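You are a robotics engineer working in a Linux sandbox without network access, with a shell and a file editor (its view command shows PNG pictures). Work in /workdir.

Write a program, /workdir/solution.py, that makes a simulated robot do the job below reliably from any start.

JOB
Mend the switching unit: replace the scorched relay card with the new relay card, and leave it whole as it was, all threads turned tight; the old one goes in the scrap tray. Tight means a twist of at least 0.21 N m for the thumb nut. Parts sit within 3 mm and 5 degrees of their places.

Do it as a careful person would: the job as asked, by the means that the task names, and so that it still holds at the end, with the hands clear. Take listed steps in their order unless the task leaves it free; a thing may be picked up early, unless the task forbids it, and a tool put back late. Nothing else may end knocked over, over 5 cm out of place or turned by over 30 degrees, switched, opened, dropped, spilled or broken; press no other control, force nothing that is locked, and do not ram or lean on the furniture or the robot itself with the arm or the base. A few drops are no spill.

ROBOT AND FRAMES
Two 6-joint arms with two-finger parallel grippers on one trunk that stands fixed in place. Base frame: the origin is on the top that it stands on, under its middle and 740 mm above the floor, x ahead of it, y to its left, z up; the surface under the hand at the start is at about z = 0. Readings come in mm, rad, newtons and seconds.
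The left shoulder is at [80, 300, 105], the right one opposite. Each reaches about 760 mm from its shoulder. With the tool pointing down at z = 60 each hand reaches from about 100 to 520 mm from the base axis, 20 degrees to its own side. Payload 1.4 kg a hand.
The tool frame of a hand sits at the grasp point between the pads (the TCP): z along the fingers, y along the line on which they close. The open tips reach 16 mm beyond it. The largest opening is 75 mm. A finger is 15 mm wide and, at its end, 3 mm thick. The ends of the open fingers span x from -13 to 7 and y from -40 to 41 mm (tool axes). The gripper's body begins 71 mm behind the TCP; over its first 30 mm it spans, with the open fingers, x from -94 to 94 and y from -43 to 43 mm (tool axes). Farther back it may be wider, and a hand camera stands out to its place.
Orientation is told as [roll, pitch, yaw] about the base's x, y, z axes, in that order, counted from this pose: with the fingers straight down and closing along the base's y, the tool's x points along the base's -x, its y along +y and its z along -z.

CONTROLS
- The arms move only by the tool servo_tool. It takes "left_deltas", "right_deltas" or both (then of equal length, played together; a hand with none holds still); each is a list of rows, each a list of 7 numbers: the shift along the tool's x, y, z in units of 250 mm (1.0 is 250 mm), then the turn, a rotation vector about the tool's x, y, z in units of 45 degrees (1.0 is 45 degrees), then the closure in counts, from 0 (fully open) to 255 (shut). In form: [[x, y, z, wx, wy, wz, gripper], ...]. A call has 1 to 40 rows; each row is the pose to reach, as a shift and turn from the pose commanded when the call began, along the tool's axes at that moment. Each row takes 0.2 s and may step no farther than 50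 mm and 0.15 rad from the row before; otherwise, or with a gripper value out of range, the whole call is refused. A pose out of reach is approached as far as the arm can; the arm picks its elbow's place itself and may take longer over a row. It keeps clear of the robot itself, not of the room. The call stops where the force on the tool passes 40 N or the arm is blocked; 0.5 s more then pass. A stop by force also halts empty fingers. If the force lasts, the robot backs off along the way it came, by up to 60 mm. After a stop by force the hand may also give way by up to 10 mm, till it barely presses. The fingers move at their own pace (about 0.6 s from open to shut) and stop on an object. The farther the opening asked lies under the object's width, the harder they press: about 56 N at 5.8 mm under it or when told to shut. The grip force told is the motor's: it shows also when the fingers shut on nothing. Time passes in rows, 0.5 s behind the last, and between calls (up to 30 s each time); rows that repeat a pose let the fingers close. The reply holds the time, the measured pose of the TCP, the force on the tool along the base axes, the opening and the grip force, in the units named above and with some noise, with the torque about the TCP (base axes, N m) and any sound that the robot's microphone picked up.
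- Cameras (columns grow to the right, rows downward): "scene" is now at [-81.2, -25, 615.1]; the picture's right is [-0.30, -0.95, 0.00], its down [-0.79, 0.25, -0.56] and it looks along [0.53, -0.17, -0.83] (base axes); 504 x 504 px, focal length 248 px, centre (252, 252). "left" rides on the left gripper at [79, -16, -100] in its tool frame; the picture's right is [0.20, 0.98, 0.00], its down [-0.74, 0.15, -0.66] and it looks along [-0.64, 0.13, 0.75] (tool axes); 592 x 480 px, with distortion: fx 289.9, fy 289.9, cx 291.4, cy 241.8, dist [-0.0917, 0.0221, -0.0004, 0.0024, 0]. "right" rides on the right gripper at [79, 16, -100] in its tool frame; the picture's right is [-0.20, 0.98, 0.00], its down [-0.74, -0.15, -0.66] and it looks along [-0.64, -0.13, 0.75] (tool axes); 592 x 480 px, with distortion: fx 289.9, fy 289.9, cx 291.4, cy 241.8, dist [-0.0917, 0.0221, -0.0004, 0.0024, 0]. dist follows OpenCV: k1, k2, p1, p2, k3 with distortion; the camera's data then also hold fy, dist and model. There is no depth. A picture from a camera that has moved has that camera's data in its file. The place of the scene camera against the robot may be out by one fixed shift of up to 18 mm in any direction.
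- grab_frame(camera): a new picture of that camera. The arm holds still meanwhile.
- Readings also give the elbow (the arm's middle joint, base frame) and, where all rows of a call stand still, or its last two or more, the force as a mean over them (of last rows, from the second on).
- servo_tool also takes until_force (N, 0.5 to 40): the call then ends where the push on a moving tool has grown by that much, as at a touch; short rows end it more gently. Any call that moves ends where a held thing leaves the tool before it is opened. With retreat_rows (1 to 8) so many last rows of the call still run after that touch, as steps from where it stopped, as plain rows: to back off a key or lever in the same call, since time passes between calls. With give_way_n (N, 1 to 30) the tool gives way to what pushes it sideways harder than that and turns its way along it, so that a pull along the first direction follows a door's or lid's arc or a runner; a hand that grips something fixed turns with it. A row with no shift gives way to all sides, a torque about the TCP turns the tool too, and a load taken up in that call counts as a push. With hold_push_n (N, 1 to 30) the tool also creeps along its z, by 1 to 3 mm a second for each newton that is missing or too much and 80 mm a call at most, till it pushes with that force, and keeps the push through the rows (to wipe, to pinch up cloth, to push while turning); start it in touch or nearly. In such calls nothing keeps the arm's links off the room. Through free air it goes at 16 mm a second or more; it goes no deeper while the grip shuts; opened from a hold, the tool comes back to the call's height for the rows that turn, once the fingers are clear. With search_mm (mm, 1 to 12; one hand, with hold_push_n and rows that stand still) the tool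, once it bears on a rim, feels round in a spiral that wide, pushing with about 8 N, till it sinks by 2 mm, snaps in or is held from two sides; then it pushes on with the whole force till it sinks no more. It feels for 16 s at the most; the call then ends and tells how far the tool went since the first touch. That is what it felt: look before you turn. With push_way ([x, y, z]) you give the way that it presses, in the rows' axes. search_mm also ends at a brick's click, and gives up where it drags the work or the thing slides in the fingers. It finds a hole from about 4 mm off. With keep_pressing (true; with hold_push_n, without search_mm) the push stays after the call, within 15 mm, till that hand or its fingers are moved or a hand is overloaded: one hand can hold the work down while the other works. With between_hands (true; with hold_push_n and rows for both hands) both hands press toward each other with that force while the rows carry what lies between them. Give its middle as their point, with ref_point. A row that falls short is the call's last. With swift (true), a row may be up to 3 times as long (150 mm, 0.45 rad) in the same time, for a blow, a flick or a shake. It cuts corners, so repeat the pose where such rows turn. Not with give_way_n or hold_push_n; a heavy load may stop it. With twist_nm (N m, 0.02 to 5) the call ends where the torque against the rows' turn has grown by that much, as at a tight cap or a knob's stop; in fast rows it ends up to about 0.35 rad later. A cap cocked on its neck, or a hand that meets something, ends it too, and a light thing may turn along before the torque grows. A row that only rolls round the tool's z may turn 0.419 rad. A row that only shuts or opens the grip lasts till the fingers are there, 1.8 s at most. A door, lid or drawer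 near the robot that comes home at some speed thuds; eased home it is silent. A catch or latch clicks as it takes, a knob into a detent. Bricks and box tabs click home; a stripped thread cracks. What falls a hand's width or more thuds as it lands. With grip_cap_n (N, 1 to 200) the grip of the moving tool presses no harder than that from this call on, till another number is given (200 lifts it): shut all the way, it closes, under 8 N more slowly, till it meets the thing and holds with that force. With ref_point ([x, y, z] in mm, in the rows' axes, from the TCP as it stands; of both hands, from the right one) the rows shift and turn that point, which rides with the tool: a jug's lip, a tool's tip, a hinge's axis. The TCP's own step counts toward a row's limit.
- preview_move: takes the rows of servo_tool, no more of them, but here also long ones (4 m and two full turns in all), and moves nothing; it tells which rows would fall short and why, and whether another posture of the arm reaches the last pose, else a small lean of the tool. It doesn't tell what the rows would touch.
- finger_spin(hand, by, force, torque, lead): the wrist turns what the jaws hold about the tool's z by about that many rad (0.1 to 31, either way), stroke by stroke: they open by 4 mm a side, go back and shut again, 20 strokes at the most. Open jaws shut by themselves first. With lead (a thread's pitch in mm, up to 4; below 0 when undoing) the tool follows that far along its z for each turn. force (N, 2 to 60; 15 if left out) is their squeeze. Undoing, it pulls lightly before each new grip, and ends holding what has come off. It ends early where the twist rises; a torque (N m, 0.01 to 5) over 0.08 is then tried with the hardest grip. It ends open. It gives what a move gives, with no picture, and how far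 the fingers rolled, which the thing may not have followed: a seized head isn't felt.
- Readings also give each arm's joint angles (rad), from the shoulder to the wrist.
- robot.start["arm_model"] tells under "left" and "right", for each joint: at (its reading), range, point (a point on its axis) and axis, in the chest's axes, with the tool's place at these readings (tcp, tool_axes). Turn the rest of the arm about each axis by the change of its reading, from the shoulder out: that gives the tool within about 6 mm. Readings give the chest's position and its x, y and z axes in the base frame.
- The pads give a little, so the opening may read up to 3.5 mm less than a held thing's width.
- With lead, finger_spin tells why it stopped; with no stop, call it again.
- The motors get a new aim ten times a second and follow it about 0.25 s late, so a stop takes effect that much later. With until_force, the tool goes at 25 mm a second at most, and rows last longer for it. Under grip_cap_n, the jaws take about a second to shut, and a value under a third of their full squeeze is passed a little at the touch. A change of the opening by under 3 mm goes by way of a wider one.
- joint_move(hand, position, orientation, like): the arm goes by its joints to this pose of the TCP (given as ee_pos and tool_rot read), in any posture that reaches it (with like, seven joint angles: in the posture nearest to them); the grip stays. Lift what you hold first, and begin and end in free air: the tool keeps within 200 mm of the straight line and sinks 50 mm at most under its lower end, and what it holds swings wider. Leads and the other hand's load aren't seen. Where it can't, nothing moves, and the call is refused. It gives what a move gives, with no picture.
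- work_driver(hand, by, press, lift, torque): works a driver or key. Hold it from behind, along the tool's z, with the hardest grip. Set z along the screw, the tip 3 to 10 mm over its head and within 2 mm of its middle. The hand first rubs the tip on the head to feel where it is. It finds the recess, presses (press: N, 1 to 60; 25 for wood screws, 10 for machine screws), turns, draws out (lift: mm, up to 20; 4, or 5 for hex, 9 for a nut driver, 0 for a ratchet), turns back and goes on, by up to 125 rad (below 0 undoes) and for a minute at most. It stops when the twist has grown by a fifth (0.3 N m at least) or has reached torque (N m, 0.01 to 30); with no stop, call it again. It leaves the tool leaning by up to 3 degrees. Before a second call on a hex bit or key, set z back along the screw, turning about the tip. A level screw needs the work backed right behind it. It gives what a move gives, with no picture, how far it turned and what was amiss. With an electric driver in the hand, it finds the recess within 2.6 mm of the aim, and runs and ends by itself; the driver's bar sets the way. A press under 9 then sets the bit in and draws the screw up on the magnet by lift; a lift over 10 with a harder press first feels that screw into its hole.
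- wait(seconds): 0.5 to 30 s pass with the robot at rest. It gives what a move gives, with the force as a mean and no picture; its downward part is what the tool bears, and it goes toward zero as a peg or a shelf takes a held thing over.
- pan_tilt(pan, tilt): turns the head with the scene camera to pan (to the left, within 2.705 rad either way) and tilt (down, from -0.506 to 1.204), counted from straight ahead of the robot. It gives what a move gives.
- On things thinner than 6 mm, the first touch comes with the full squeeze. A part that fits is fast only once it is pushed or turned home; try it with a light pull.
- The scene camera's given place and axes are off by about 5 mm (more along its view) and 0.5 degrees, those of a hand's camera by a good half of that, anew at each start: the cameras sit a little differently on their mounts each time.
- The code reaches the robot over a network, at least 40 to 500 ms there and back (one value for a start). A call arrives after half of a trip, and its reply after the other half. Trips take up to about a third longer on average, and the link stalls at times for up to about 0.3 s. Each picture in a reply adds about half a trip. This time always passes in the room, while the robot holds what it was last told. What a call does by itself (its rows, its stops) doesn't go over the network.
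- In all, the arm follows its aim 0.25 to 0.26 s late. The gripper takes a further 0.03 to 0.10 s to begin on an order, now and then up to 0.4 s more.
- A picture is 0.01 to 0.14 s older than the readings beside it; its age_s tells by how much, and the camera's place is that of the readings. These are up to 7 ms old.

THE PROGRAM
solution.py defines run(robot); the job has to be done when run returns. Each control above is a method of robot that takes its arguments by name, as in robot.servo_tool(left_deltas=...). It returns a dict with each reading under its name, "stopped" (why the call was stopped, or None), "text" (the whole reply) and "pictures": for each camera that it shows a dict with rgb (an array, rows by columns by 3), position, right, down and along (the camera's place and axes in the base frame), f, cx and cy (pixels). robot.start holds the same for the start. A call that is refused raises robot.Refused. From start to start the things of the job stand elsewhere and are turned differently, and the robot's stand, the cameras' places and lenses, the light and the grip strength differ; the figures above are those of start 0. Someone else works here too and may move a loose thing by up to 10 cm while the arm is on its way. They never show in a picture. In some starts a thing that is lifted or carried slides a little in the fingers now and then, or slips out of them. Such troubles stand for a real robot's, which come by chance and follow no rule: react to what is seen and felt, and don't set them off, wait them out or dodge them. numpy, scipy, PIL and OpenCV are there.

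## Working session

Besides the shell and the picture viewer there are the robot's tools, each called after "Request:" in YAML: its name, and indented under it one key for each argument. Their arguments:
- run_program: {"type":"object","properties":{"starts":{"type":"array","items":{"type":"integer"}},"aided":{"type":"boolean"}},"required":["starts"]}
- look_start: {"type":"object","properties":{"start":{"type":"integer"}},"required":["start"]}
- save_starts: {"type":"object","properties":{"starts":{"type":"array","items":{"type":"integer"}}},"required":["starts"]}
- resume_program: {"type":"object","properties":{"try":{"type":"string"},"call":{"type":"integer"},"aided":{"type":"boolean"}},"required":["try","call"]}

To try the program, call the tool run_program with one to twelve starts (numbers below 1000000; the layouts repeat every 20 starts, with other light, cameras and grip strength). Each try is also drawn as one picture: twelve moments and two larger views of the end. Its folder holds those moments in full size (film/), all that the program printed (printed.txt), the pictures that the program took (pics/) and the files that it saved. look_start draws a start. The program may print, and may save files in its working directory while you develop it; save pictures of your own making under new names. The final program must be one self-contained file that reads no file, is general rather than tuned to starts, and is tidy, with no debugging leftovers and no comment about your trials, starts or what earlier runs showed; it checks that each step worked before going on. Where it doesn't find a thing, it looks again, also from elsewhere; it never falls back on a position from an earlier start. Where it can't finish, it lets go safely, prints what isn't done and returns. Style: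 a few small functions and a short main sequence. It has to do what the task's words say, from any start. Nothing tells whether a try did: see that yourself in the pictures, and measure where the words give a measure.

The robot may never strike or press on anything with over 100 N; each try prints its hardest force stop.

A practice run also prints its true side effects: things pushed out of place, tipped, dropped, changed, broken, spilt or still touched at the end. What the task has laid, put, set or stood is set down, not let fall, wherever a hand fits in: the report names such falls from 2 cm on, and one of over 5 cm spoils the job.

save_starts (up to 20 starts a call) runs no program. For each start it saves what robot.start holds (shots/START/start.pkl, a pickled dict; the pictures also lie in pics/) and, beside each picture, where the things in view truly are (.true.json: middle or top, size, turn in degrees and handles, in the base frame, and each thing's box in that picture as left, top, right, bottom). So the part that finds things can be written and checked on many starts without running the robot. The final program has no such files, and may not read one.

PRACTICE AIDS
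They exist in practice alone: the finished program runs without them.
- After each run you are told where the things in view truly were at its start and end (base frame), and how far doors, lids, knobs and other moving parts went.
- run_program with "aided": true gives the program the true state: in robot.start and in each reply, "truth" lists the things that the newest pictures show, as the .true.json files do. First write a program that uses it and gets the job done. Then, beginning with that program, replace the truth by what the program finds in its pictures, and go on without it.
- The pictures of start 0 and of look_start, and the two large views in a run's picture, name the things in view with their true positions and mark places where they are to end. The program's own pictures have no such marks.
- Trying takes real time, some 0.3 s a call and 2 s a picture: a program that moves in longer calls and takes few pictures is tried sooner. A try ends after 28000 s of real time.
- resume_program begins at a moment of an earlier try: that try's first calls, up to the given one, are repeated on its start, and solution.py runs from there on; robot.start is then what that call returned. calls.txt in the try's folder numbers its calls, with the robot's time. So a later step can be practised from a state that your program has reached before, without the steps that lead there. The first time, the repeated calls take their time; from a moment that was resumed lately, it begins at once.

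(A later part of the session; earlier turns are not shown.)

```bash
cd /workdir/dev && cat p3_vision.py p3b_chart.py
```

```text
# ---------------------------------------------------------------- fitting shapes to pictures

OPPONENT = np.array([[0.25, 0.25, 0.25], [1, -1, 0], [0.4, 0.4, -0.8]], np.float32).T
HAZE = 0.35  # how much a clear thing veils what is behind it


class View:
    """One picture with its lens. Poses here are in the camera's frame."""

    def __init__(self, picture):
        self.rgb = np.asarray(picture["rgb"])
        self.tones = cv2.GaussianBlur(self.rgb.astype(np.float32), (0, 0), 0.6) @ OPPONENT
        self.K = np.array([[picture["f"], 0, picture["cx"]], [0, picture.get("fy", picture["f"]), picture["cy"]], [0, 0, 1]])
        self.dist = np.array(picture.get("dist", np.zeros(5)), float)
        self.told = pose(*picture["position"])
        self.told[:3, :3] = Rotation.from_matrix(np.c_[picture["right"], picture["down"], picture["along"]]).as_matrix()
        self.place, self.foreground = self.told, []
        self.shows_unit = self.shows_load = False

    def pixels(self, points):
        k1, k2, p1, p2, k3 = self.dist
        x, y = np.clip(points[:, :2] / np.maximum(points[:, 2:], 1e-3), -9, 9).T
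        r2 = x * x + y * y
        radial = 1 + r2 * (k1 + r2 * (k2 + r2 * k3))
        bent = np.c_[x * radial + 2 * p1 * x * y + p2 * (r2 + 2 * x * x), y * radial + p1 * (r2 + 2 * y * y) + 2 * p2 * x * y]
        return bent * np.diag(self.K)[:2] + self.K[:2, 2]

    def rays(self, pixels):
        flat = cv2.undistortPoints(np.array(pixels, float).reshape(-1, 1, 2), self.K, self.dist)[:, 0]
        return np.c_[flat, np.ones(len(flat))]

    def shows(self, pixels, margin=3):
        return np.all((pixels > margin) & (pixels < np.array(self.rgb.shape[1::-1]) - 1 - margin), axis=-1)

    def sample(self, pixels):
        pixels = pixels.astype(np.float32)
        return cv2.remap(self.tones, pixels[..., 0], pixels[..., 1], cv2.INTER_CUBIC, borderMode=cv2.BORDER_REPLICATE)

    def staged(self, scene):
        """Shapes with their poses in the base frame, as they stand before the camera behind the fingers."""
        return [(shape, inv(self.place) @ T) for shape, T in scene] + self.foreground

    def on_level(self, pixels, height):
        """Where the pixels' rays meet a level plane, in the base frame."""
        rays = self.rays(pixels) @ self.place[:3, :3].T
        return self.place[:3, 3] + rays * (height - self.place[2, 3]) / np.minimum(rays[:, 2:], -1e-3)


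def render(scene, rays):
    """Colour, shape number and piece number seen along each ray; scene lists (shape, pose)."""
    depth, colour = np.full(len(rays), 1e9), np.tile(np.array(BENCH, float), (len(rays), 1))
    owner, piece = np.full(len(rays), -1), np.full(len(rays), -1)
    for number, (shape, T) in sorted(enumerate(scene), key=lambda entry: entry[1][0].clear):
        reach, which = shape.cast(inv(T)[:3, 3], rays @ T[:3, :3])
        near = reach < depth
        colour[near] += (shape.colours[which[near]] - colour[near]) * (HAZE if shape.clear else 1)
        if number == 0 or not shape.clear:
            depth[near], owner[near], piece[near] = reach[near], number, which[near]
    return colour, owner, piece


def expected_edges(view, shape, T, others):
    """The outline points that should show as edges: points, pixels, normals, steps in tone and weights."""
    points, along, piece, weight = shape.outline(inv(T)[:3, 3])
    pixels = view.pixels(carry(T, points))
    normal = (view.pixels(carry(T, points + 0.2 * along)) - pixels)[:, ::-1] * [1, -1]
    weight = weight * np.clip(norm(normal) / 0.3, 0, 1)
    normal /= norm(normal)[:, None] + 1e-9
    keep = np.flatnonzero(view.shows(pixels) & (weight > 0.02))
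    step = np.zeros((len(points), 3))
    if len(keep):
        sides = [render([(shape, T)] + others, view.rays(pixels[keep] + way * normal[keep])) for way in (-1.5, 1.5)]
        own = [(owner == 0) & (which == piece[keep]) for _, owner, which in sides]
        step[keep] = (sides[1][0] - sides[0][0]) @ OPPONENT
        cover = np.min([s.cast(inv(P)[:3, 3], view.rays(pixels[keep]) @ P[:3, :3])[0]
                        for s, P in [(shape, T)] + others if s is shape or not s.clear], axis=0)
        keep = keep[(own[0] != own[1]) & (norm(step[keep]) > 12) & (cover > carry(T, points[keep])[:, 2] - 2)]
    return points[keep], pixels[keep], normal[keep], step[keep], weight[keep]


def edge_strength(view, pixels, normal, step, span):
    """For each point, how well the picture shows its step in tone at each whole pixel along its normal."""
    line = pixels[:, None] + np.arange(-span - 1, span + 2)[:, None] * normal[:, None]
    tones = np.mean([view.sample(line + k * (normal[:, ::-1] * [1, -1])[:, None]) for k in (-1, 0, 1)], axis=0)
    change = tones[:, 2:] - tones[:, :-2]
    strength = np.maximum(np.sum(change * (step / norm(step)[:, None])[:, None], 2), 0)
    return strength * (strength / (norm(change) + 1e-3)) / (0.4 * norm(step)[:, None] + 8)


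def best_guess(strength, slopes, weight, offset):
    """The change of pose, in units of its spread, that lays most of the points on edges."""
    random, span = np.random.default_rng(0), strength.shape[1] // 2
    rows = random.permutation(len(weight))[:250]
    strength, slopes, weight = np.minimum(strength[rows], 0.6), slopes[rows], weight[rows] / weight[rows].sum()
    best = np.zeros((1, slopes.shape[1]))
    for scatter in (1.0, 0.45, 0.25, 0.12, 0.06):
        blur = max(0.7, scatter * span / 10)
        table = ndimage.gaussian_filter1d(ndimage.maximum_filter1d(strength, 1 + 2 * int(blur), axis=1), blur, axis=1)
        tries = np.vstack([best, best[np.arange(1500) % len(best)] + scatter * random.normal(size=(1500, best.shape[1]))])
        columns = np.clip(np.rint(tries @ slopes.T).astype(int) + span, 0, 2 * span)
        score = table[np.arange(len(rows)), columns] @ weight - 0.003 * np.sum((tries + offset) ** 2, 1)
        best = tries[np.argsort(-score)[:25]]
    return best[0]


def nearest_edges(strength):
    """For each point the offset of the edge that lies nearest, and whether there is one."""
    span = strength.shape[1] // 2
    left, middle, right = strength[:, :-2], strength[:, 1:-1], strength[:, 2:]
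    offsets = np.arange(1 - span, span) + 0.5 * (right - left) / np.maximum(2 * middle - left - right, 1e-6)
    merit = np.where((middle >= left) & (middle > right) & (middle > 0.15), middle / (1 + (offsets / 2.5) ** 2), 0)
    column = merit.argmax(1)
    found = merit.max(1) > 0
    return np.where(found, offsets[np.arange(len(column)), column], span), found


class Fit:
    """A shape's pose in a view. spread tells how far the guess may be off, along and about the shape's own axes."""
    POINTS_PER_EDGE = 9  # so many points share their error

    def __init__(self, view, shape, guess, spread, others=(), searches=2):
        spread = np.diag(np.array(spread, float)) if np.ndim(spread) == 1 else spread
        self.pose, self.quality, self.count, self.information = guess, 0.0, 0, np.zeros((6, 6))
        state = np.zeros(6)
        for turn in range(searches + 3):
            points, pixels, normal, step, weight = expected_edges(view, shape, self.pose, list(others))
            if len(points) < 10:
                self.quality = 0.0
                return
            slopes = np.array([np.sum((view.pixels(carry(self.pose @ twist(d), points)) - pixels) * normal, 1)
                               for d in 0.01 * np.eye(6)]).T / 0.01
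            if turn < searches:
                narrow = 0.4 ** turn
                span = int(np.clip(2.5 * narrow * np.median(norm(slopes @ spread)), 5, 60))
                strength = edge_strength(view, pixels, normal, step, span)
                state += narrow * best_guess(strength, narrow * slopes @ spread, weight, 0 * state)
            else:
                offsets, found = nearest_edges(edge_strength(view, pixels, normal, step, 5))
                state = self.settle(state, slopes, spread, offsets, weight, found)
                self.debug = points, pixels, normal, offsets, found, weight
            self.pose = guess @ twist(spread @ state)

    def settle(self, state, slopes, spread, offsets, weight, found):
        """Robust least squares on the edges' offsets."""
        change, J = np.zeros(6), slopes @ spread
        for scale in (2.0, 1.2, 0.8, 0.6, 0.6):
            trust = weight * found / (1 + ((offsets - J @ change) / scale) ** 2) / self.POINTS_PER_EDGE
            change = np.linalg.solve(J.T * trust @ J + np.eye(6), J.T * trust @ offsets - state)
        good = found & (np.abs(offsets - J @ change) < 1.0)
        by_axis = (weight * good) @ slopes[:, :2] ** 2 / (weight @ slopes[:, :2] ** 2 + 1)
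        self.quality, self.count = min(weight[good].sum() / weight.sum(), 2 * by_axis.min()), int(good.sum())
        self.information = slopes.T * trust @ slopes
        return state + change


class Chart:
    """The bench from above, as one view shows it. Tint and light are counted against the bench's own green."""
    CELL = 3
    GRID = np.stack(np.meshgrid(np.arange(0, 630, CELL), np.arange(-660, 660, CELL), [0], indexing="ij"), -1)[:, :, 0]

    def __init__(self, view):
        self.view = view
        self.rays = carry(inv(view.place), self.GRID)
        pixels = view.pixels(self.rays.reshape(-1, 3)).reshape(*self.GRID.shape[:2], 2)
        self.tones, self.in_view = view.sample(pixels), view.shows(pixels)
        self.middle = view.on_level([view.K[:2, 2] * (1, 0.5 if view.foreground else 1)], 0)[0, :2]
        shade, hue = self.tones[..., 0], self.tones[..., 1:] / np.maximum(self.tones[..., :1], 1)
        green = (hue[..., 0] < -0.1) & (self.GRID[..., 0] < 400) & (np.abs(self.GRID[..., 1]) < 400)
        self.tint, self.light = hue - np.median(hue[green], axis=0), self.in_view * shade / np.median(shade[green])

    def cells(self, points):
        return np.rint((points[..., :2] - self.GRID[0, 0, :2]) / self.CELL).astype(np.int32)

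    def outline(self, shape, T):
        """The cells behind the shape's corners."""
        eye, points = self.view.place[:3, 3], carry(T, shape.corners)
        return self.cells(eye + (points - eye) * eye[2] / np.maximum(eye[2] - points[:, 2:], 20))

    def hidden(self, scene):
        mask = np.zeros(self.GRID.shape[:2], np.uint8)
        for shape, T in scene:
            cv2.fillConvexPoly(mask, cv2.convexHull(self.outline(shape, T)[:, ::-1].copy()), 1)
        return mask > 0

    def bare(self):
        return np.pad(ndimage.median_filter((norm(self.tint) < 0.15) & (self.light > 0.55), 3)[1:-1, 1:-1], 1)

    def tinted(self, tint):
        along, across = np.moveaxis(self.tint @ np.array([tint, (-tint[1], tint[0])]).T / norm(tint) ** 2, -1, 0)
        return (along > 0.5) & (np.abs(across) < 0.12 * (along + 1 / norm(tint))) & (self.light > 0.2)

    def patches(self, tint, scene):
        """The middles of the patches of this tint that lie outside the scene's shapes."""
        cells = self.tinted(tint) & ~ndimage.binary_dilation(self.hidden(scene), iterations=2)
        labels, count = ndimage.label(ndimage.uniform_filter(cells.astype(float), 7) > 0.35)
        return [self.GRID[labels == label + 1].mean(0) for label in range(count)]

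    def overlap(self, tint, scene):
        """How well the first shape of the scene and the patch of its tint cover each other."""
        near = ndimage.binary_dilation(self.hidden(scene[:1]), iterations=8) & self.in_view
        if not near.any():
            return 0
        owner, tinted = render(self.view.staged(scene), self.rays[near])[1], self.tinted(tint)[near]
        return np.sum(tinted & (owner == 0)) / (1 + np.sum(tinted & (owner < 0) | (owner == 0)))

    def sides(self):
        """How far the bench reaches to the right and to the left."""
        across = self.GRID[0, ndimage.binary_opening(self.bare(), iterations=2).sum(0) > 15, 1]
        return across.min(), across.max()

    def likeness(self, shape, whole, T):
        """For each cell, how much it looks as if the shape, a telling part of the whole, stood there, turned as in T."""
        outline, origin = self.outline(shape, T), self.cells(T[:3, 3])
        low, high = np.maximum(outline.min(0) - 4, 0), outline.max(0) + 5
        window = np.s_[low[0]:high[0], low[1]:high[1]]
        rays = self.rays[window]
        colour, owner, _ = render([(shape, inv(self.view.place) @ T)], rays.reshape(-1, 3))
        pattern = cv2.GaussianBlur(colour.reshape(rays.shape).astype(np.float32) @ OPPONENT, (0, 0), 1)
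        own = owner.reshape(rays.shape[:2]) == 0
        mask = own | ndimage.binary_dilation(own, iterations=4) & ~self.hidden([(whole, T)])[window]
        padded = cv2.copyMakeBorder(self.tones, origin[0] - low[0], high[0] - origin[0],
                                    origin[1] - low[1], high[1] - origin[1], cv2.BORDER_REFLECT)
        score = cv2.matchTemplate(padded, pattern, cv2.TM_CCOEFF_NORMED, mask=mask.astype(np.uint8))
        return np.where(np.abs(score) <= 1, score, 0)[:self.GRID.shape[0], :self.GRID.shape[1]]

    def candidates(self, shape, whole, poses, allowed, count=3):
        """The likeliest places of the shape as (likeness, pose), best first."""
        scores = np.array([self.likeness(shape, whole, T) for T in poses])
        best, found = scores.max(0) * allowed, []
        for _ in range(count):
            cell = np.unravel_index(best.argmax(), best.shape)
            T = poses[scores[:, cell[0], cell[1]].argmax()].copy()
            T[:2, 3] = self.GRID[cell][:2]
            found.append((best[cell], T))
            best[norm(self.GRID - self.GRID[cell]) < 25] = 0
        return found
```

```bash
cd /workdir/dev && cat p4_arm.py p5_hand.py
```

```text
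# ---------------------------------------------------------------- arms

JOINTS = [0, 1, 3, 4, 5, 6]
DOWN = pose(pitch=180)


class Trouble(Exception):
    """A step that could not be done."""


class Arm:
    """An arm's kinematics, with a model, learnt from sightings, of how its true pose departs from its readings."""
    SPREAD = np.r_[[11, 11, 3, 1.5, 1.5, 1], np.tile([1.5, 1.5, 1.5, 0.5, 0.5, 0.5], 6), [1, 1, 1, 2, 2, 4]]
    NOISE = np.array([0.8, 0.8, 0.6, 0.3, 0.3, 0.2])

    def __init__(self, model, chest):
        self.at, self.point, self.axis, limits = (np.array(model[key], float)[JOINTS] for key in ("at", "point", "axis", "range"))
        self.low, self.high = limits[:, 0] + 0.04, limits[:, 1] - 0.04
        self.chest, self.tool = pose(*chest), pose(*model["tcp"])
        self.tool[:3, :3] = Rotation.from_matrix(np.transpose(model["tool_axes"])).as_matrix()
        self.foot = carry(self.chest, self.point[0])[:2]
        self.normal, self.evidence = np.eye(len(self.SPREAD)), np.zeros(len(self.SPREAD))
        self.errors = np.zeros(len(self.SPREAD))
        self.last_seen, self.residue = np.zeros(6), np.zeros(6)

    def chain(self, q):
        """The pose that is read at these joint angles, and its slopes by each link's errors and by the joints."""
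        T, frames = self.chest, []
        for point, axis, angle in zip(self.point, self.axis, q - self.at):
            turn = twist(np.r_[point, np.degrees(angle) * axis])
            frames.append((T[:3, :3], carry(T, point)))
            turn[:3, 3] -= turn[:3, :3] @ point
            T = T @ turn
        T = T @ self.tool
        links = np.zeros((7, 6, 6))
        for link, (R, origin) in zip(links, frames + [(T[:3, :3], T[:3, 3])]):
            x, y, z = np.radians(T[:3, 3] - origin)
            link[:3, :3] = link[3:, 3:] = R
            link[:3, 3:] = np.array([[0, z, -y], [-z, 0, x], [y, -x, 0]]) @ R
        return T, np.hstack([*links, np.einsum("jab,jb->aj", links[:6, :, 3:], self.axis)])

    def read_pose(self, q):
        return self.chain(q)[0]

    def elbow(self, q):
        point = self.point[2]
        for origin, axis, angle in zip(self.point[1::-1], self.axis[1::-1], (q - self.at)[1::-1]):
            point = origin + Rotation.from_rotvec(angle * axis).apply(point - origin)
        return carry(self.chest, point)

    def departure(self, q, slopes):
        """The step from the read pose to the true one. Near the last sighting, what the model left over counts too."""
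        return slopes @ self.errors + self.residue * np.exp(-np.sum((q - self.last_seen) ** 2) / 0.5)

    def true_pose(self, q, read=None):
        T, slopes = self.chain(q)
        return moved(T if read is None else read, self.departure(q, slopes))

    def doubt(self, q):
        """Covariance of the true pose."""
        slopes = self.chain(q)[1] * self.SPREAD
        return slopes @ np.linalg.solve(self.normal, slopes.T) + np.diag(self.NOISE ** 2)

    def learn(self, q, read, seen, information):
        rows = self.chain(q)[1] * self.SPREAD
        weighted = rows.T @ inv(inv(information + 1e-6 * np.eye(6)) + np.diag(self.NOISE ** 2))
        self.normal += weighted @ rows
        self.evidence += weighted @ gap(read, seen)
        scaled = np.linalg.solve(self.normal, self.evidence)
        self.errors, self.last_seen, self.residue = scaled * self.SPREAD, q, gap(read, seen) - rows @ scaled

    def bearing(self, T):
        return np.degrees(np.arctan2(*(T[:2, 3] - self.foot)[::-1]))

    def solve(self, target, q=None):
        """Joint angles for a true pose, leaning the tool if need be, and by how much they miss (mm and degrees)."""
        weights = np.array([1, 1, 1, 0.3, 0.3, 0.6])
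        if q is None:
            bearing = self.bearing(target)
            q = np.radians([bearing * self.axis[0, 2], 17, 86, 75, 90, wrapped(yaw_of(target) - bearing) * self.axis[5, 2]])
        q = q.clip(self.low, self.high)
        for _ in range(40):
            T, slopes = self.chain(q)
            miss = gap(moved(T, self.departure(q, slopes)), target)
            J, free = slopes[:, -6:] * weights[:, None], np.ones(6, bool)
            for _ in range(3):
                step = np.radians(np.linalg.solve((J * free).T @ (J * free) + 1e-3 * np.eye(6), (J * free).T @ (miss * weights)))
                free &= ~((q <= self.low) & (step < 0) | (q >= self.high) & (step > 0))
            if np.abs(step).max() < 1e-4:
                break
            q = np.clip(q + step * min(1, 0.3 / np.abs(step).max()), self.low, self.high)
        return q, norm(miss)


class Hand:
    """One arm with its gripper and camera. Targets are true poses of the TCP."""
    ROW_UNITS = np.array([250, 250, 250, 45, 45, 45])
    TRAVEL_LEVEL = STUD_TOP + 19

    def __init__(self, robot, side):
        self.robot, self.side, self.sign = robot, side, 1 if side == "left" else -1
        self.arm = Arm(robot.start["arm_model"][side], robot.start["chest position"])
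        self.reply, self.width, self.resting = robot.start, 75, False
        self.load, self.hold, self.trail, self.mishaps, self.heard = None, None, [], [], ""
        view = View(robot.start["pictures"][side])
        self.mount = inv(Fit(view, self.fingers(), inv(view.told) @ self.read, [3, 2, 3, 0.3, 0.3, 0.3]).pose)

    def reading(self, name):
        return np.array(self.reply[f"{self.side}_{name}"])

    def fingers(self):
        return Shape(finger_pieces(self.reading("opening"), self.sign))

    @property
    def q(self):
        return self.reading("joint angles")[JOINTS]

    @property
    def read(self):
        return pose(*self.reading("ee_pos"), *np.degrees(self.reading("tool_rot"))[::-1]) @ DOWN

    @property
    def pose(self):
        return self.arm.true_pose(self.q, self.read)

    def way(self, q0, q1, pace):
        """True poses, each with a posture near it, along a straight way that is bent round the arm's own foot."""
        A, B = self.arm.true_pose(q0), self.arm.true_pose(q1)
        step = gap(A, B)
        nearest = min(230, norm(A[:2, 3] - self.arm.foot), norm(B[:2, 3] - self.arm.foot))
        count = int(max(norm(step[:3]) / pace, norm(step[3:]) / 6, np.abs(q1 - q0)[[0, 5]].sum() / 0.12)) + 1
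        for share in np.arange(1, count + 1) / count:
            q = q0 + share * (q1 - q0)
            T = self.arm.true_pose(q)
            T[:3, 3] = A[:3, 3] + share * step[:3]
            outward = T[:2, 3] - self.arm.foot
            T[:2, 3] = self.arm.foot + outward * max(1, nearest / norm(outward))
            yield T, q

    def play(self, path, widths=None, **options):
        """Follows read poses, as steps from the present one. Returns why the arm stopped early, if it did."""
        start, rows = self.read, []
        for A, B, width in zip([start] + path, path, widths or [self.width] * len(path)):
            way = gap(A, B)
            count = int(max(norm(way[:3]) / 48, norm(way[3:]) / 8.2) / (3 if options.get("swift") else 1)) + 1
            rows += [(moved(A, way * (k + 1) / count), width) for k in range(count)]
        self.resting, self.width = False, rows[-1][1]
        for first in range(0, len(rows), 40):
            batch = rows[first:first + 40]
            deltas = [[*untwist(inv(start) @ T) / self.ROW_UNITS, round(255 * (1 - width / 75))] for T, width in batch]
            self.reply = self.robot.servo_tool(**{f"{self.side}_deltas": deltas}, **options)
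            self.heard += str(self.reply.get("heard") or "")
            self.follow_load()
            if self.reply["stopped"]:
                break
            start = batch[-1][0]
        return self.reply["stopped"]

    def follow_load(self):
        if self.load:
            self.load.pose = self.pose @ self.hold
            if self.reading("opening") < 4:
                part, self.load = self.load, None
                part.lose("slipped out of the fingers")

    def move(self, *targets, pace=30, **options):
        postures = [self.q] + [self.arm.solve(T)[0] for T in targets]
        way = [point for q0, q1 in zip(postures, postures[1:]) for point in self.way(q0, q1, pace)]
        self.trail = [self.read] + [self.arm.read_pose(self.arm.solve(T, q)[0]) for T, q in way]
        return self.play(self.trail[1:], **options)

    def fail(self, what, where=None):
        """Ends the step, and keeps the pose in mind so that the next try takes another."""
        self.mishaps.append(self.pose if where is None else where)
        raise Trouble(f"the {self.side} hand {what}")

    def pass_through(self, *targets, pace=30):
        """Moves through the targets. If the arm is held up, it backs off the way it came."""
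        if self.move(*targets, pace=pace) or norm(gap(self.pose, targets[-1])[:3]) > 25:
            self.play(self.trail[np.argmin([norm(gap(self.read, T)) for T in self.trail])::-1][:7])
            self.fail("was held up on its way", targets[-1])

    def go(self, target, within=0.8, pace=15):
        """Moves through free air, and makes up for what the soft arm falls short by."""
        for _ in range(3):
            self.pass_through(target, pace=pace)
            if norm(gap(self.pose, target)) < within:
                break
        if norm(gap(self.pose, target)[:3]) > 9:
            self.fail("did not get to its place", target)

    def aloft(self, T):
        """The pose over T at which the fingers and their load pass over everything on the bench."""
        points = np.vstack([[0, 0, TIP]] + ([carry(self.hold, self.load.shape.corners)] if self.load else []))
        return raised(T, self.TRAVEL_LEVEL - carry(T, points)[:, 2].min())

    def travel(self, target):
        """Goes up, then across to the pose aloft of the target."""
        self.pass_through(max(self.pose, self.aloft(self.pose), key=lambda T: T[2, 3]), self.aloft(target))

    def jaws(self, width, **options):
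        self.play([self.read], [min(width, 75)], **options)

    def rest(self, sides):
        """Takes the arm out of the other's way and out of the scene camera's sight, but keeps it over the bench."""
        if not self.resting:
            room = np.clip(self.arm.foot[1] + 170 * self.sign, sides[0] + 170, sides[1] - 170) - self.arm.foot[1]
            place = pose(*self.arm.foot, 170, np.degrees(np.arcsin(room / 230))) @ pose(230) @ DOWN
            self.pass_through(self.aloft(self.pose), place)
            self.resting = True
```

```bash
cd /workdir/dev && sed -n 1,360p p6_job.py
```

```text
# ---------------------------------------------------------------- the things of the job

class Thing:
    """Something on the bench. period is the turn after which it looks the same, berth how far the gripper keeps off."""

    def __init__(self, name, pieces, period=360, tint=None, clear=False, berth=4):
        self.name, self.period, self.tint, self.berth = name, period, tint, berth
        self.shape, self.pose = Shape(pieces, clear=clear), None

    def alike(self, T):
        return [T @ pose(yaw=yaw) for yaw in range(0, 360, self.period)]


class Part(Thing):
    """A part of the unit. seat is its pose in the unit, entry the height over it at which it is free,
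    and each grip gives the place of the fingertips, the tool's yaw and the part's width there."""

    def __init__(self, name, pieces, seat, entry, grips, **looks):
        super().__init__(name, pieces, **looks)
        self.seat, self.entry, self.grips, self.round = seat, entry, grips, self.period < 90
        self.spot, self.lost = None, False
        size = self.shape.corners.max(0)
        self.middle = (0, 0, 0.6 * size[2])
        self.footprint = box(np.linspace(-size[0], size[0], 3), np.linspace(-size[1], size[1], 9), (0,))

    @property
    def tipped(self):
        return tilt_of(self.pose) > 45

    def stood(self, spot, attitude, step):
        """The part in this attitude, resting on the spot and turned all round in steps of so many degrees."""
        turned = [spot @ pose(yaw=yaw) @ attitude for yaw in range(0, 360, step)]
        return [moved(T, spot[:3, 3] - [*carry(T, self.middle)[:2], carry(T, self.shape.corners)[:, 2].min()]) for T in turned]

    def offset(self, goal):
        """The part's step from the goal, or from the pose like it that lies nearest."""
        step = min((gap(T, self.pose) for T in self.alike(goal)), key=norm)
        return step * [1, 1, 1, 1, 1, not self.round]

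    def proud(self, goal):
        """How far the corner that is raised most stands over where it would be at the goal."""
        return np.max(carry(self.pose, self.shape.corners)[:, 2] - carry(goal, self.shape.corners)[:, 2])

    def lose(self, how):
        self.lost = True
        raise Trouble(f"the {self.name} {how}")


class Job:
    def __init__(self, robot):
        self.robot, self.hands = robot, [Hand(robot, "left"), Hand(robot, "right")]
        self.chart = Chart(View(robot.start["pictures"]["scene"]))
        self.sides = self.chart.sides()
        self.unit = Thing("switching unit", unit_pieces())
        self.tray = Thing("scrap tray", tray_pieces(), period=180, tint=RED_TINT)
        self.leaflet = Thing("leaflet", leaflet_pieces(265), berth=20)
        ends = (("left", 1), ("right", -1))
        grips = [((0, 0, NUT_GRIP), yaw, 28.5) for yaw in range(0, 360, 30)]
        self.nuts = [Part(f"{side} thumb nut", nut_pieces(), pose(0, end * STUD_Y, 72), 16, grips, period=30, tint=RED_TINT)
                     for side, end in ends]
        grips = [((0, 45 * end, 1.5), -90 * end, 56) for _, end in ends]
        self.guard = Part("guard", guard_pieces(), pose(z=64), 24, grips, period=180, clear=True)
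        grips = [((0, 0, 13), yaw, 23.5) for yaw in (-90, 90)] + [((0, 0, 17), yaw, 38) for yaw in (0, 180)]
        self.plugs = [Part(f"{side} link plug", plug_pieces(), pose(0, end * 52, 37), 10, grips, period=180, tint=GREEN_TINT)
                      for side, end in ends]
        grips = [((2, 0, 10), yaw, 28) for yaw in (-90, 90)] + [((2, 0, 16.5), yaw, 53) for yaw in (0, 180)]
        self.old_card = Part("scorched relay card", card_pieces(scorched=True), pose(z=30), 9, grips)
        self.new_card = Part("new relay card", card_pieces(), pose(z=30), 9, grips)
        self.fitted = [self.old_card, *self.plugs, self.guard, *self.nuts]
        self.things = [self.unit, self.tray, self.leaflet, self.new_card, *self.fitted]

    def home(self, part):
        return self.unit.pose @ part.seat

    def seated(self, part):
        step = part.offset(self.home(part))
        return not part.lost and not self.holder(part) and norm(step[:2]) < 5 and abs(step[2]) < part.entry

    def holder(self, part):
        return next((hand for hand in self.hands if hand.load is part), None)

    def nearest_hand(self, T):
        return min(self.hands, key=lambda hand: norm(T[:2, 3] - hand.arm.foot))

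    def known(self, *but):
        return [thing for thing in self.things if thing.pose is not None and thing not in but]

    def scene(self, *but):
        return [(thing.shape, thing.pose) for thing in self.known(*but)]

    def rest(self, but=None):
        for hand in self.hands:
            if hand is not but:
                hand.rest(self.sides)


# ---------------------------------------------------------------- seeing

def fit_thing(job, view, thing, guess, spread, searches=3):
    """Fits a thing from a guess in the base frame; the other things and the fingers may hide parts of it."""
    if np.ndim(spread) == 1:
        spread = axes_change(pose(*guess[:3, 3]), guess) * spread
    return Fit(view, thing.shape, inv(view.place) @ guess, spread, view.staged(job.scene(thing)), searches)


def sight(job, view, thing, spread, guesses=None, least=0.55):
    """Takes the thing's pose from the view, if it shows there."""
    fits = [fit_thing(job, view, thing, guess, spread) for guess in guesses or [thing.pose]]
    best = max(fits, key=lambda fit: fit.quality * (fit.count > 20))
    if best.quality < least or best.count <= 20:
        return False
    thing.pose = view.place @ best.pose
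    return True


def look(job, hand):
    """Takes a picture with the hand's camera, and from it the hand's true pose and the pose of its load."""
    view = View(job.robot.grab_frame(camera=hand.side)["pictures"][hand.side])
    view.place, view.foreground = hand.pose @ hand.mount, [(hand.fingers(), inv(hand.mount))]
    if hand.load:
        spread = axes_change(hand.pose @ pose(z=10), hand.load.pose) * [2.5, 0.7, 2.5, 1, 4, 1]
        view.shows_load = sight(job, view, hand.load, spread, least=0.62) or sight(job, view, hand.load, 3 * spread, least=0.5)
        hand.hold = inv(hand.pose) @ hand.load.pose
    if job.unit.pose is not None:
        change = axes_change(pose(*hand.pose[:3, 3]), job.unit.pose)
        fit = fit_thing(job, view, job.unit, job.unit.pose, 1.3 * change @ np.linalg.cholesky(hand.arm.doubt(hand.q)))
        view.shows_unit = fit.quality > 0.55 and fit.count > 100
        if view.shows_unit:
            hand.arm.learn(hand.q, hand.read, job.unit.pose @ inv(hand.mount @ fit.pose), change.T @ fit.information @ change)
            view.place = hand.pose @ hand.mount
            hand.follow_load()
    return view


def survey(job):
    """A chart of the bench from the scene camera, with the arms out of the way."""
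    job.rest()
    view = View(job.robot.grab_frame(camera="scene")["pictures"]["scene"])
    if job.unit.pose is not None:
        fit = fit_thing(job, view, job.unit, job.unit.pose, [4, 4, 4, 0.2, 0.2, 0.2])
        if fit.quality > 0.6:
            view.place = job.unit.pose @ inv(fit.pose)
    job.chart = Chart(view)
    return job.chart


def look_at(job, thing, place, height):
    """A chart from so far over a place, by the hand that gets there most easily, if either does."""
    stands = [(hand, raised(pose(*place[:3, 3], hand.arm.bearing(place) + turn, lean), height) @ DOWN, abs(lean) / 2)
              for hand in job.hands for turn in (0, -45, 45, -90, 90) for lean in (0, -20)]
    cost, hand, stand = min(((cost + awkwardness(job, hand, thing, T, 60), hand, T) for hand, T, cost in stands), key=first)
    if cost > HARD:
        return None
    job.rest(but=hand)
    hand.width = 0 if hand.load else 75
    hand.travel(stand)
    hand.go(stand, within=5)
    return Chart(look(job, hand))


def charts(job, thing):
    """Charts from the scene camera, then from the hands' cameras over the thing's last place and all over the bench."""
    places = [thing.pose[:2, 3]] if thing.pose is not None else []
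    yield survey(job)
    for place in places + [(370, 0), (300, 170), (300, -170), (180, 0), (330, 350), (330, -350)]:
        if chart := look_at(job, thing, pose(*place), 150):
            yield chart


def likely_poses(job, chart, thing, shape, yaws):
    """Where a thing that stands on the bench seems to be, likeliest first."""
    allowed, place = chart.in_view & ~chart.hidden(job.scene(thing, job.old_card)), chart.middle
    for _ in range(2):
        found = chart.candidates(shape, thing.shape, [pose(*place, 0, yaw) for yaw in yaws], allowed)
        place = found[0][1][:2, 3] if found[0][0] > 0.3 else place
    return [T for likeness, T in found if likeness > 0.5]


def locate(job, thing, sources, shape=None, yaws=range(-90, 90, 10)):
    """Takes the pose of a large thing from the first of the charts that shows it."""
    for chart in sources:
        for thing.pose in likely_poses(job, chart, thing, shape or thing.shape, yaws):
            sight(job, chart.view, thing, [8, 8, 0.01, 0.01, 0.01, 6], least=0.3)
            return True
    return False


def find(job, thing, shape=None):
    if not locate(job, thing, charts(job, thing), shape):
        raise Trouble(f"the {thing.name} is nowhere to be seen")


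def find_things(job):
    job.robot.pan_tilt(pan=0, tilt=1.0)
    closed = unit_pieces() + placed(card_pieces(scorched=True), job.old_card.seat)
    closed = [piece for piece in closed if np.ptp(piece[0], axis=0).max() > 25]
    closed += [(carry(job.guard.seat, job.guard.shape.corners), (125, 130, 130), 0)]
    closed += [piece for nut in job.nuts for piece in placed(nut_pieces()[:1], nut.seat)]
    find(job, job.unit, Shape(closed))
    for part in job.fitted:
        part.pose = job.home(part)
    locate(job, job.leaflet, [job.chart], Shape(leaflet_pieces(15)), range(-44, 45, 2))
    for thing in (job.tray, job.new_card):
        find(job, thing)


def get_bearings(job, hand):
    """Shows the unit to a hand's camera from several sides, so that the arm's errors become known."""
    job.rest(but=hand)
    sightings = 0
    for x, y, yaw in ((0, 40, 0), (-20, 90, 80), (0, 70, -70), (-30, 20, -30), (0, 100, 30), (20, 60, 0)):
        place = job.unit.pose @ pose(x, y * hand.sign)
        hand.travel(pose(*place[:3, 3], hand.arm.bearing(place) + (yaw + 20) * hand.sign) @ DOWN)
        hand.jaws(75)
        sightings += look(job, hand).shows_unit
        if sightings == 3:
            return
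    raise Trouble(f"the {hand.side} hand's camera does not find the unit")


# ---------------------------------------------------------------- planning

Plan = namedtuple("Plan", "cost hand grip width goal")
HARD, HOPELESS = 45, 150  # the awkwardness beyond which another way is sought, and beyond which none is tried


def crowding(job, part, points):
    """How much too near the points come to the robot's posts, the bench's ends, the bench and the things on it."""
    posts = [((0, 0), 80)] + [(hand.arm.foot, 100) for hand in job.hands]
    shift = np.mean([hand.arm.errors[:2] for hand in job.hands], axis=0)
    cost = sum(2 * max(0, radius - norm(points[:, :2] - shift - post).min()) for post, radius in posts)
    cost += 2 * max(0, job.sides[0] + 35 - points[:, 1].min(), points[:, 1].max() + 35 - job.sides[1])
    cost += 4 * max(0, -points[:, 2].min())
    return cost + sum(4 * max(0, thing.berth - thing.shape.clearance(carry(inv(thing.pose), points))) for thing in job.known(part))


def awkwardness(job, hand, part, T, width):
    """What speaks against a pose of the tool: it is hard to reach, it failed before, or the gripper has no room."""
    if tilt_of(T @ DOWN) > 42:
        return np.inf
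    q, miss = hand.arm.solve(T)
    aloft = raised(T, max(0, hand.TRAVEL_LEVEL + 25 - T[2, 3]))
    reach = norm(hand.arm.read_pose(q)[:2, 3] - hand.arm.foot)
    cost = 10 * miss + 10 * hand.arm.solve(aloft, q)[1] + 10 * max(0, abs(q[5]) - 1.6)
    cost += max(0, 240 - reach) / 10 + max(0, reach - 400) / 30 + max(0, -hand.sign * hand.arm.bearing(T) - 72) / 2
    cost += sum(25 for mishap in hand.mishaps if norm(gap(mishap, T) * [1, 1, 0.2, 1, 1, 1]) < 20)
    return cost + crowding(job, part, carry(T, gripper_points(width + 14, hand.sign)))


def sweep(job, hand, part, grip, *ends):
    """How much too near the part swings to anything tall while it is carried from one pose to another."""
    postures = [hand.arm.solve(raised(T, hand.TRAVEL_LEVEL - T[2, 3]) @ grip)[0] for T in ends]
    return crowding(job, part, np.vstack([carry(T @ inv(grip), part.footprint) for T, _ in hand.way(*postures, 30)]))


def grips_on(job, part):
    """The ways to hold the part, as (cost, hand, the tool's pose in the part's frame, width)."""
    if hand := job.holder(part):
        return [(0, hand, inv(hand.hold), float(hand.reading("opening")))]
    if part.tipped:
        return [(0, hand, pose(*part.middle, yaw, lean) @ DOWN @ pose(z=1 - TIP), width)
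                for lean in range(0, 360, 18) for _, yaw, width in part.grips if yaw % 90 == 0 for hand in job.hands]
    threaded = part.round and job.seated(part)
    return [(abs(lean) / 4 + 8 * (tips[2] > 15), hand, raised(pose(*tips, yaw, lean), abs(lean) / 10) @ DOWN @ pose(z=-TIP), width)
            for lean in ((0,) if part.round else (0, -14, 14, -26, 26)) for tips, yaw, width in part.grips
            for hand in ([job.nearest_hand(part.pose)] if threaded else job.hands)]


def best_plan(job, part, start, goals):
    """The hand and grip that take the part from the start to one of the goals most easily."""
    best = Plan(np.inf, *[None] * 4)
    for cost, hand, grip, width in grips_on(job, part):
        cost += 2 * hand.resting
        if cost < best.cost and (cost := cost + awkwardness(job, hand, part, start @ grip, width)) < best.cost:
            for goal in goals:
                total = cost + awkwardness(job, hand, part, goal @ grip, width) + norm(gap(start, goal)[3:]) / 45
                if total < best.cost and (total := total + sweep(job, hand, part, grip, start, goal)) < best.cost:
                    best = Plan(total, hand, grip, width, goal)
    return best


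def feasible(part, plan):
    if plan.cost > HOPELESS:
        raise Trouble(f"there is no safe way to move the {part.name}")
    return plan


def free_spots(job, part):
    """Poses on the bare bench at which the part could be laid aside, best first."""
    chart, home, spots = job.chart, job.home(part), []
    taken = job.scene(part) + [(other.shape, other.spot) for other in job.fitted if other.spot is not None and other is not part]
    room = ndimage.distance_transform_edt(chart.bare() & ~chart.hidden(taken)) * chart.CELL
    places = chart.GRID[30:150:2, 80:-80:4].reshape(-1, 3)
    for turn in (0,) if part.round else (0, -30, 30, -60, 60, 90):
        cells = chart.cells(places[:, None] + carry(pose(yaw=yaw_of(home) + turn), part.footprint)).clip(0)
        margin = room[cells[..., 0], cells[..., 1]].min(1)
        cost = norm(places - carry(job.unit.pose, part.seat[:3, 3] - (110, 0, 0))) + abs(turn) + 5 * np.maximum(0, 30 - margin)
        spots += [(cost[k], np.r_[places[k], yaw_of(home) + turn]) for k in np.flatnonzero(margin > 14)]
    given = []
    for _, spot in sorted(spots, key=first):
        if len(given) < 60 and all(norm(spot - other) > 36 for other in given):
            given.append(spot)
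            yield pose(*spot)


def choose_spot(job, part, goals=None):
    """Picks a spot to which the part is easily brought, and from which it is easily brought on to the goals."""
    tried = []
    for spot in free_spots(job, part):
        cost = best_plan(job, part, part.pose, part.alike(spot)).cost + len(tried) / 2
        tried.append((cost + (best_plan(job, part, spot, goals).cost if goals else 0), spot))
        if min(tried, key=first)[0] < 8 + len(tried) / 2:
            break
    if not tried:
        raise Trouble(f"there is no room on the bench for the {part.name}")
    part.spot = min(tried, key=first)[1]


# ---------------------------------------------------------------- handling

def close_look(job, part, goals):
    """Looks for the part from just over where it should be."""
    cost, hand, grip, _, _ = best_plan(job, part, part.pose, goals)
    if cost > HARD:
        _, hand, grip, _, _ = feasible(part, best_plan(job, part, part.pose, [part.pose]))
    job.rest(but=hand)
    hand.width = 75
    hand.travel(part.pose @ grip)
    hand.go(raised(part.pose @ grip, 50), within=5)
    guesses = [part.pose @ pose(yaw=yaw) for yaw in ((0, 180) if part.period == 360 else (0,))]
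    return sight(job, look(job, hand), part, [1.5, 1.5, 1, 1, 1, 1] if job.seated(part) else [7, 7, 4, 6, 6, 7], guesses, 0.6)


def pick(job, part, goals):
    """Takes the part up, unless it is held already, so that it can be brought to one of the goals."""
    if job.holder(part):
        return feasible(part, best_plan(job, part, part.pose, goals))
    if part.lost or not close_look(job, part, goals):
        recover(job, part)
    plan = best_plan(job, part, part.pose, goals)
    if plan.cost > HARD and goals[0][2, 3] > 0 and not job.seated(part):
        lay_aside(job, part, goals)
        plan = best_plan(job, part, part.pose, goals)
    reach_round(job, part, feasible(part, plan))
    take_hold(job, plan.hand, part, plan.width)
    return plan


def reach_round(job, part, plan):
    """Brings the open fingers to both sides of the part, with a last look on the way."""
    _, hand, grip, width, _ = plan
    job.rest(but=hand)
    hand.width = min(75, width + 18)
    over = part.pose @ grip
    over[2, 3] = carry(part.pose, part.shape.corners)[:, 2].max() + TIP + 7
    if norm(gap(hand.pose, over) * [1, 1, 0, 1, 1, 1]) > 30:
        hand.travel(over)
    hand.go(over, within=1.5)
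    if not sight(job, look(job, hand), part, [1, 1, 0.7, 0.7, 0.7, 1] if job.seated(part) else [2.5, 2.5, 1.5, 2, 2, 2.5]):
        part.lose("is no longer where it was")
```

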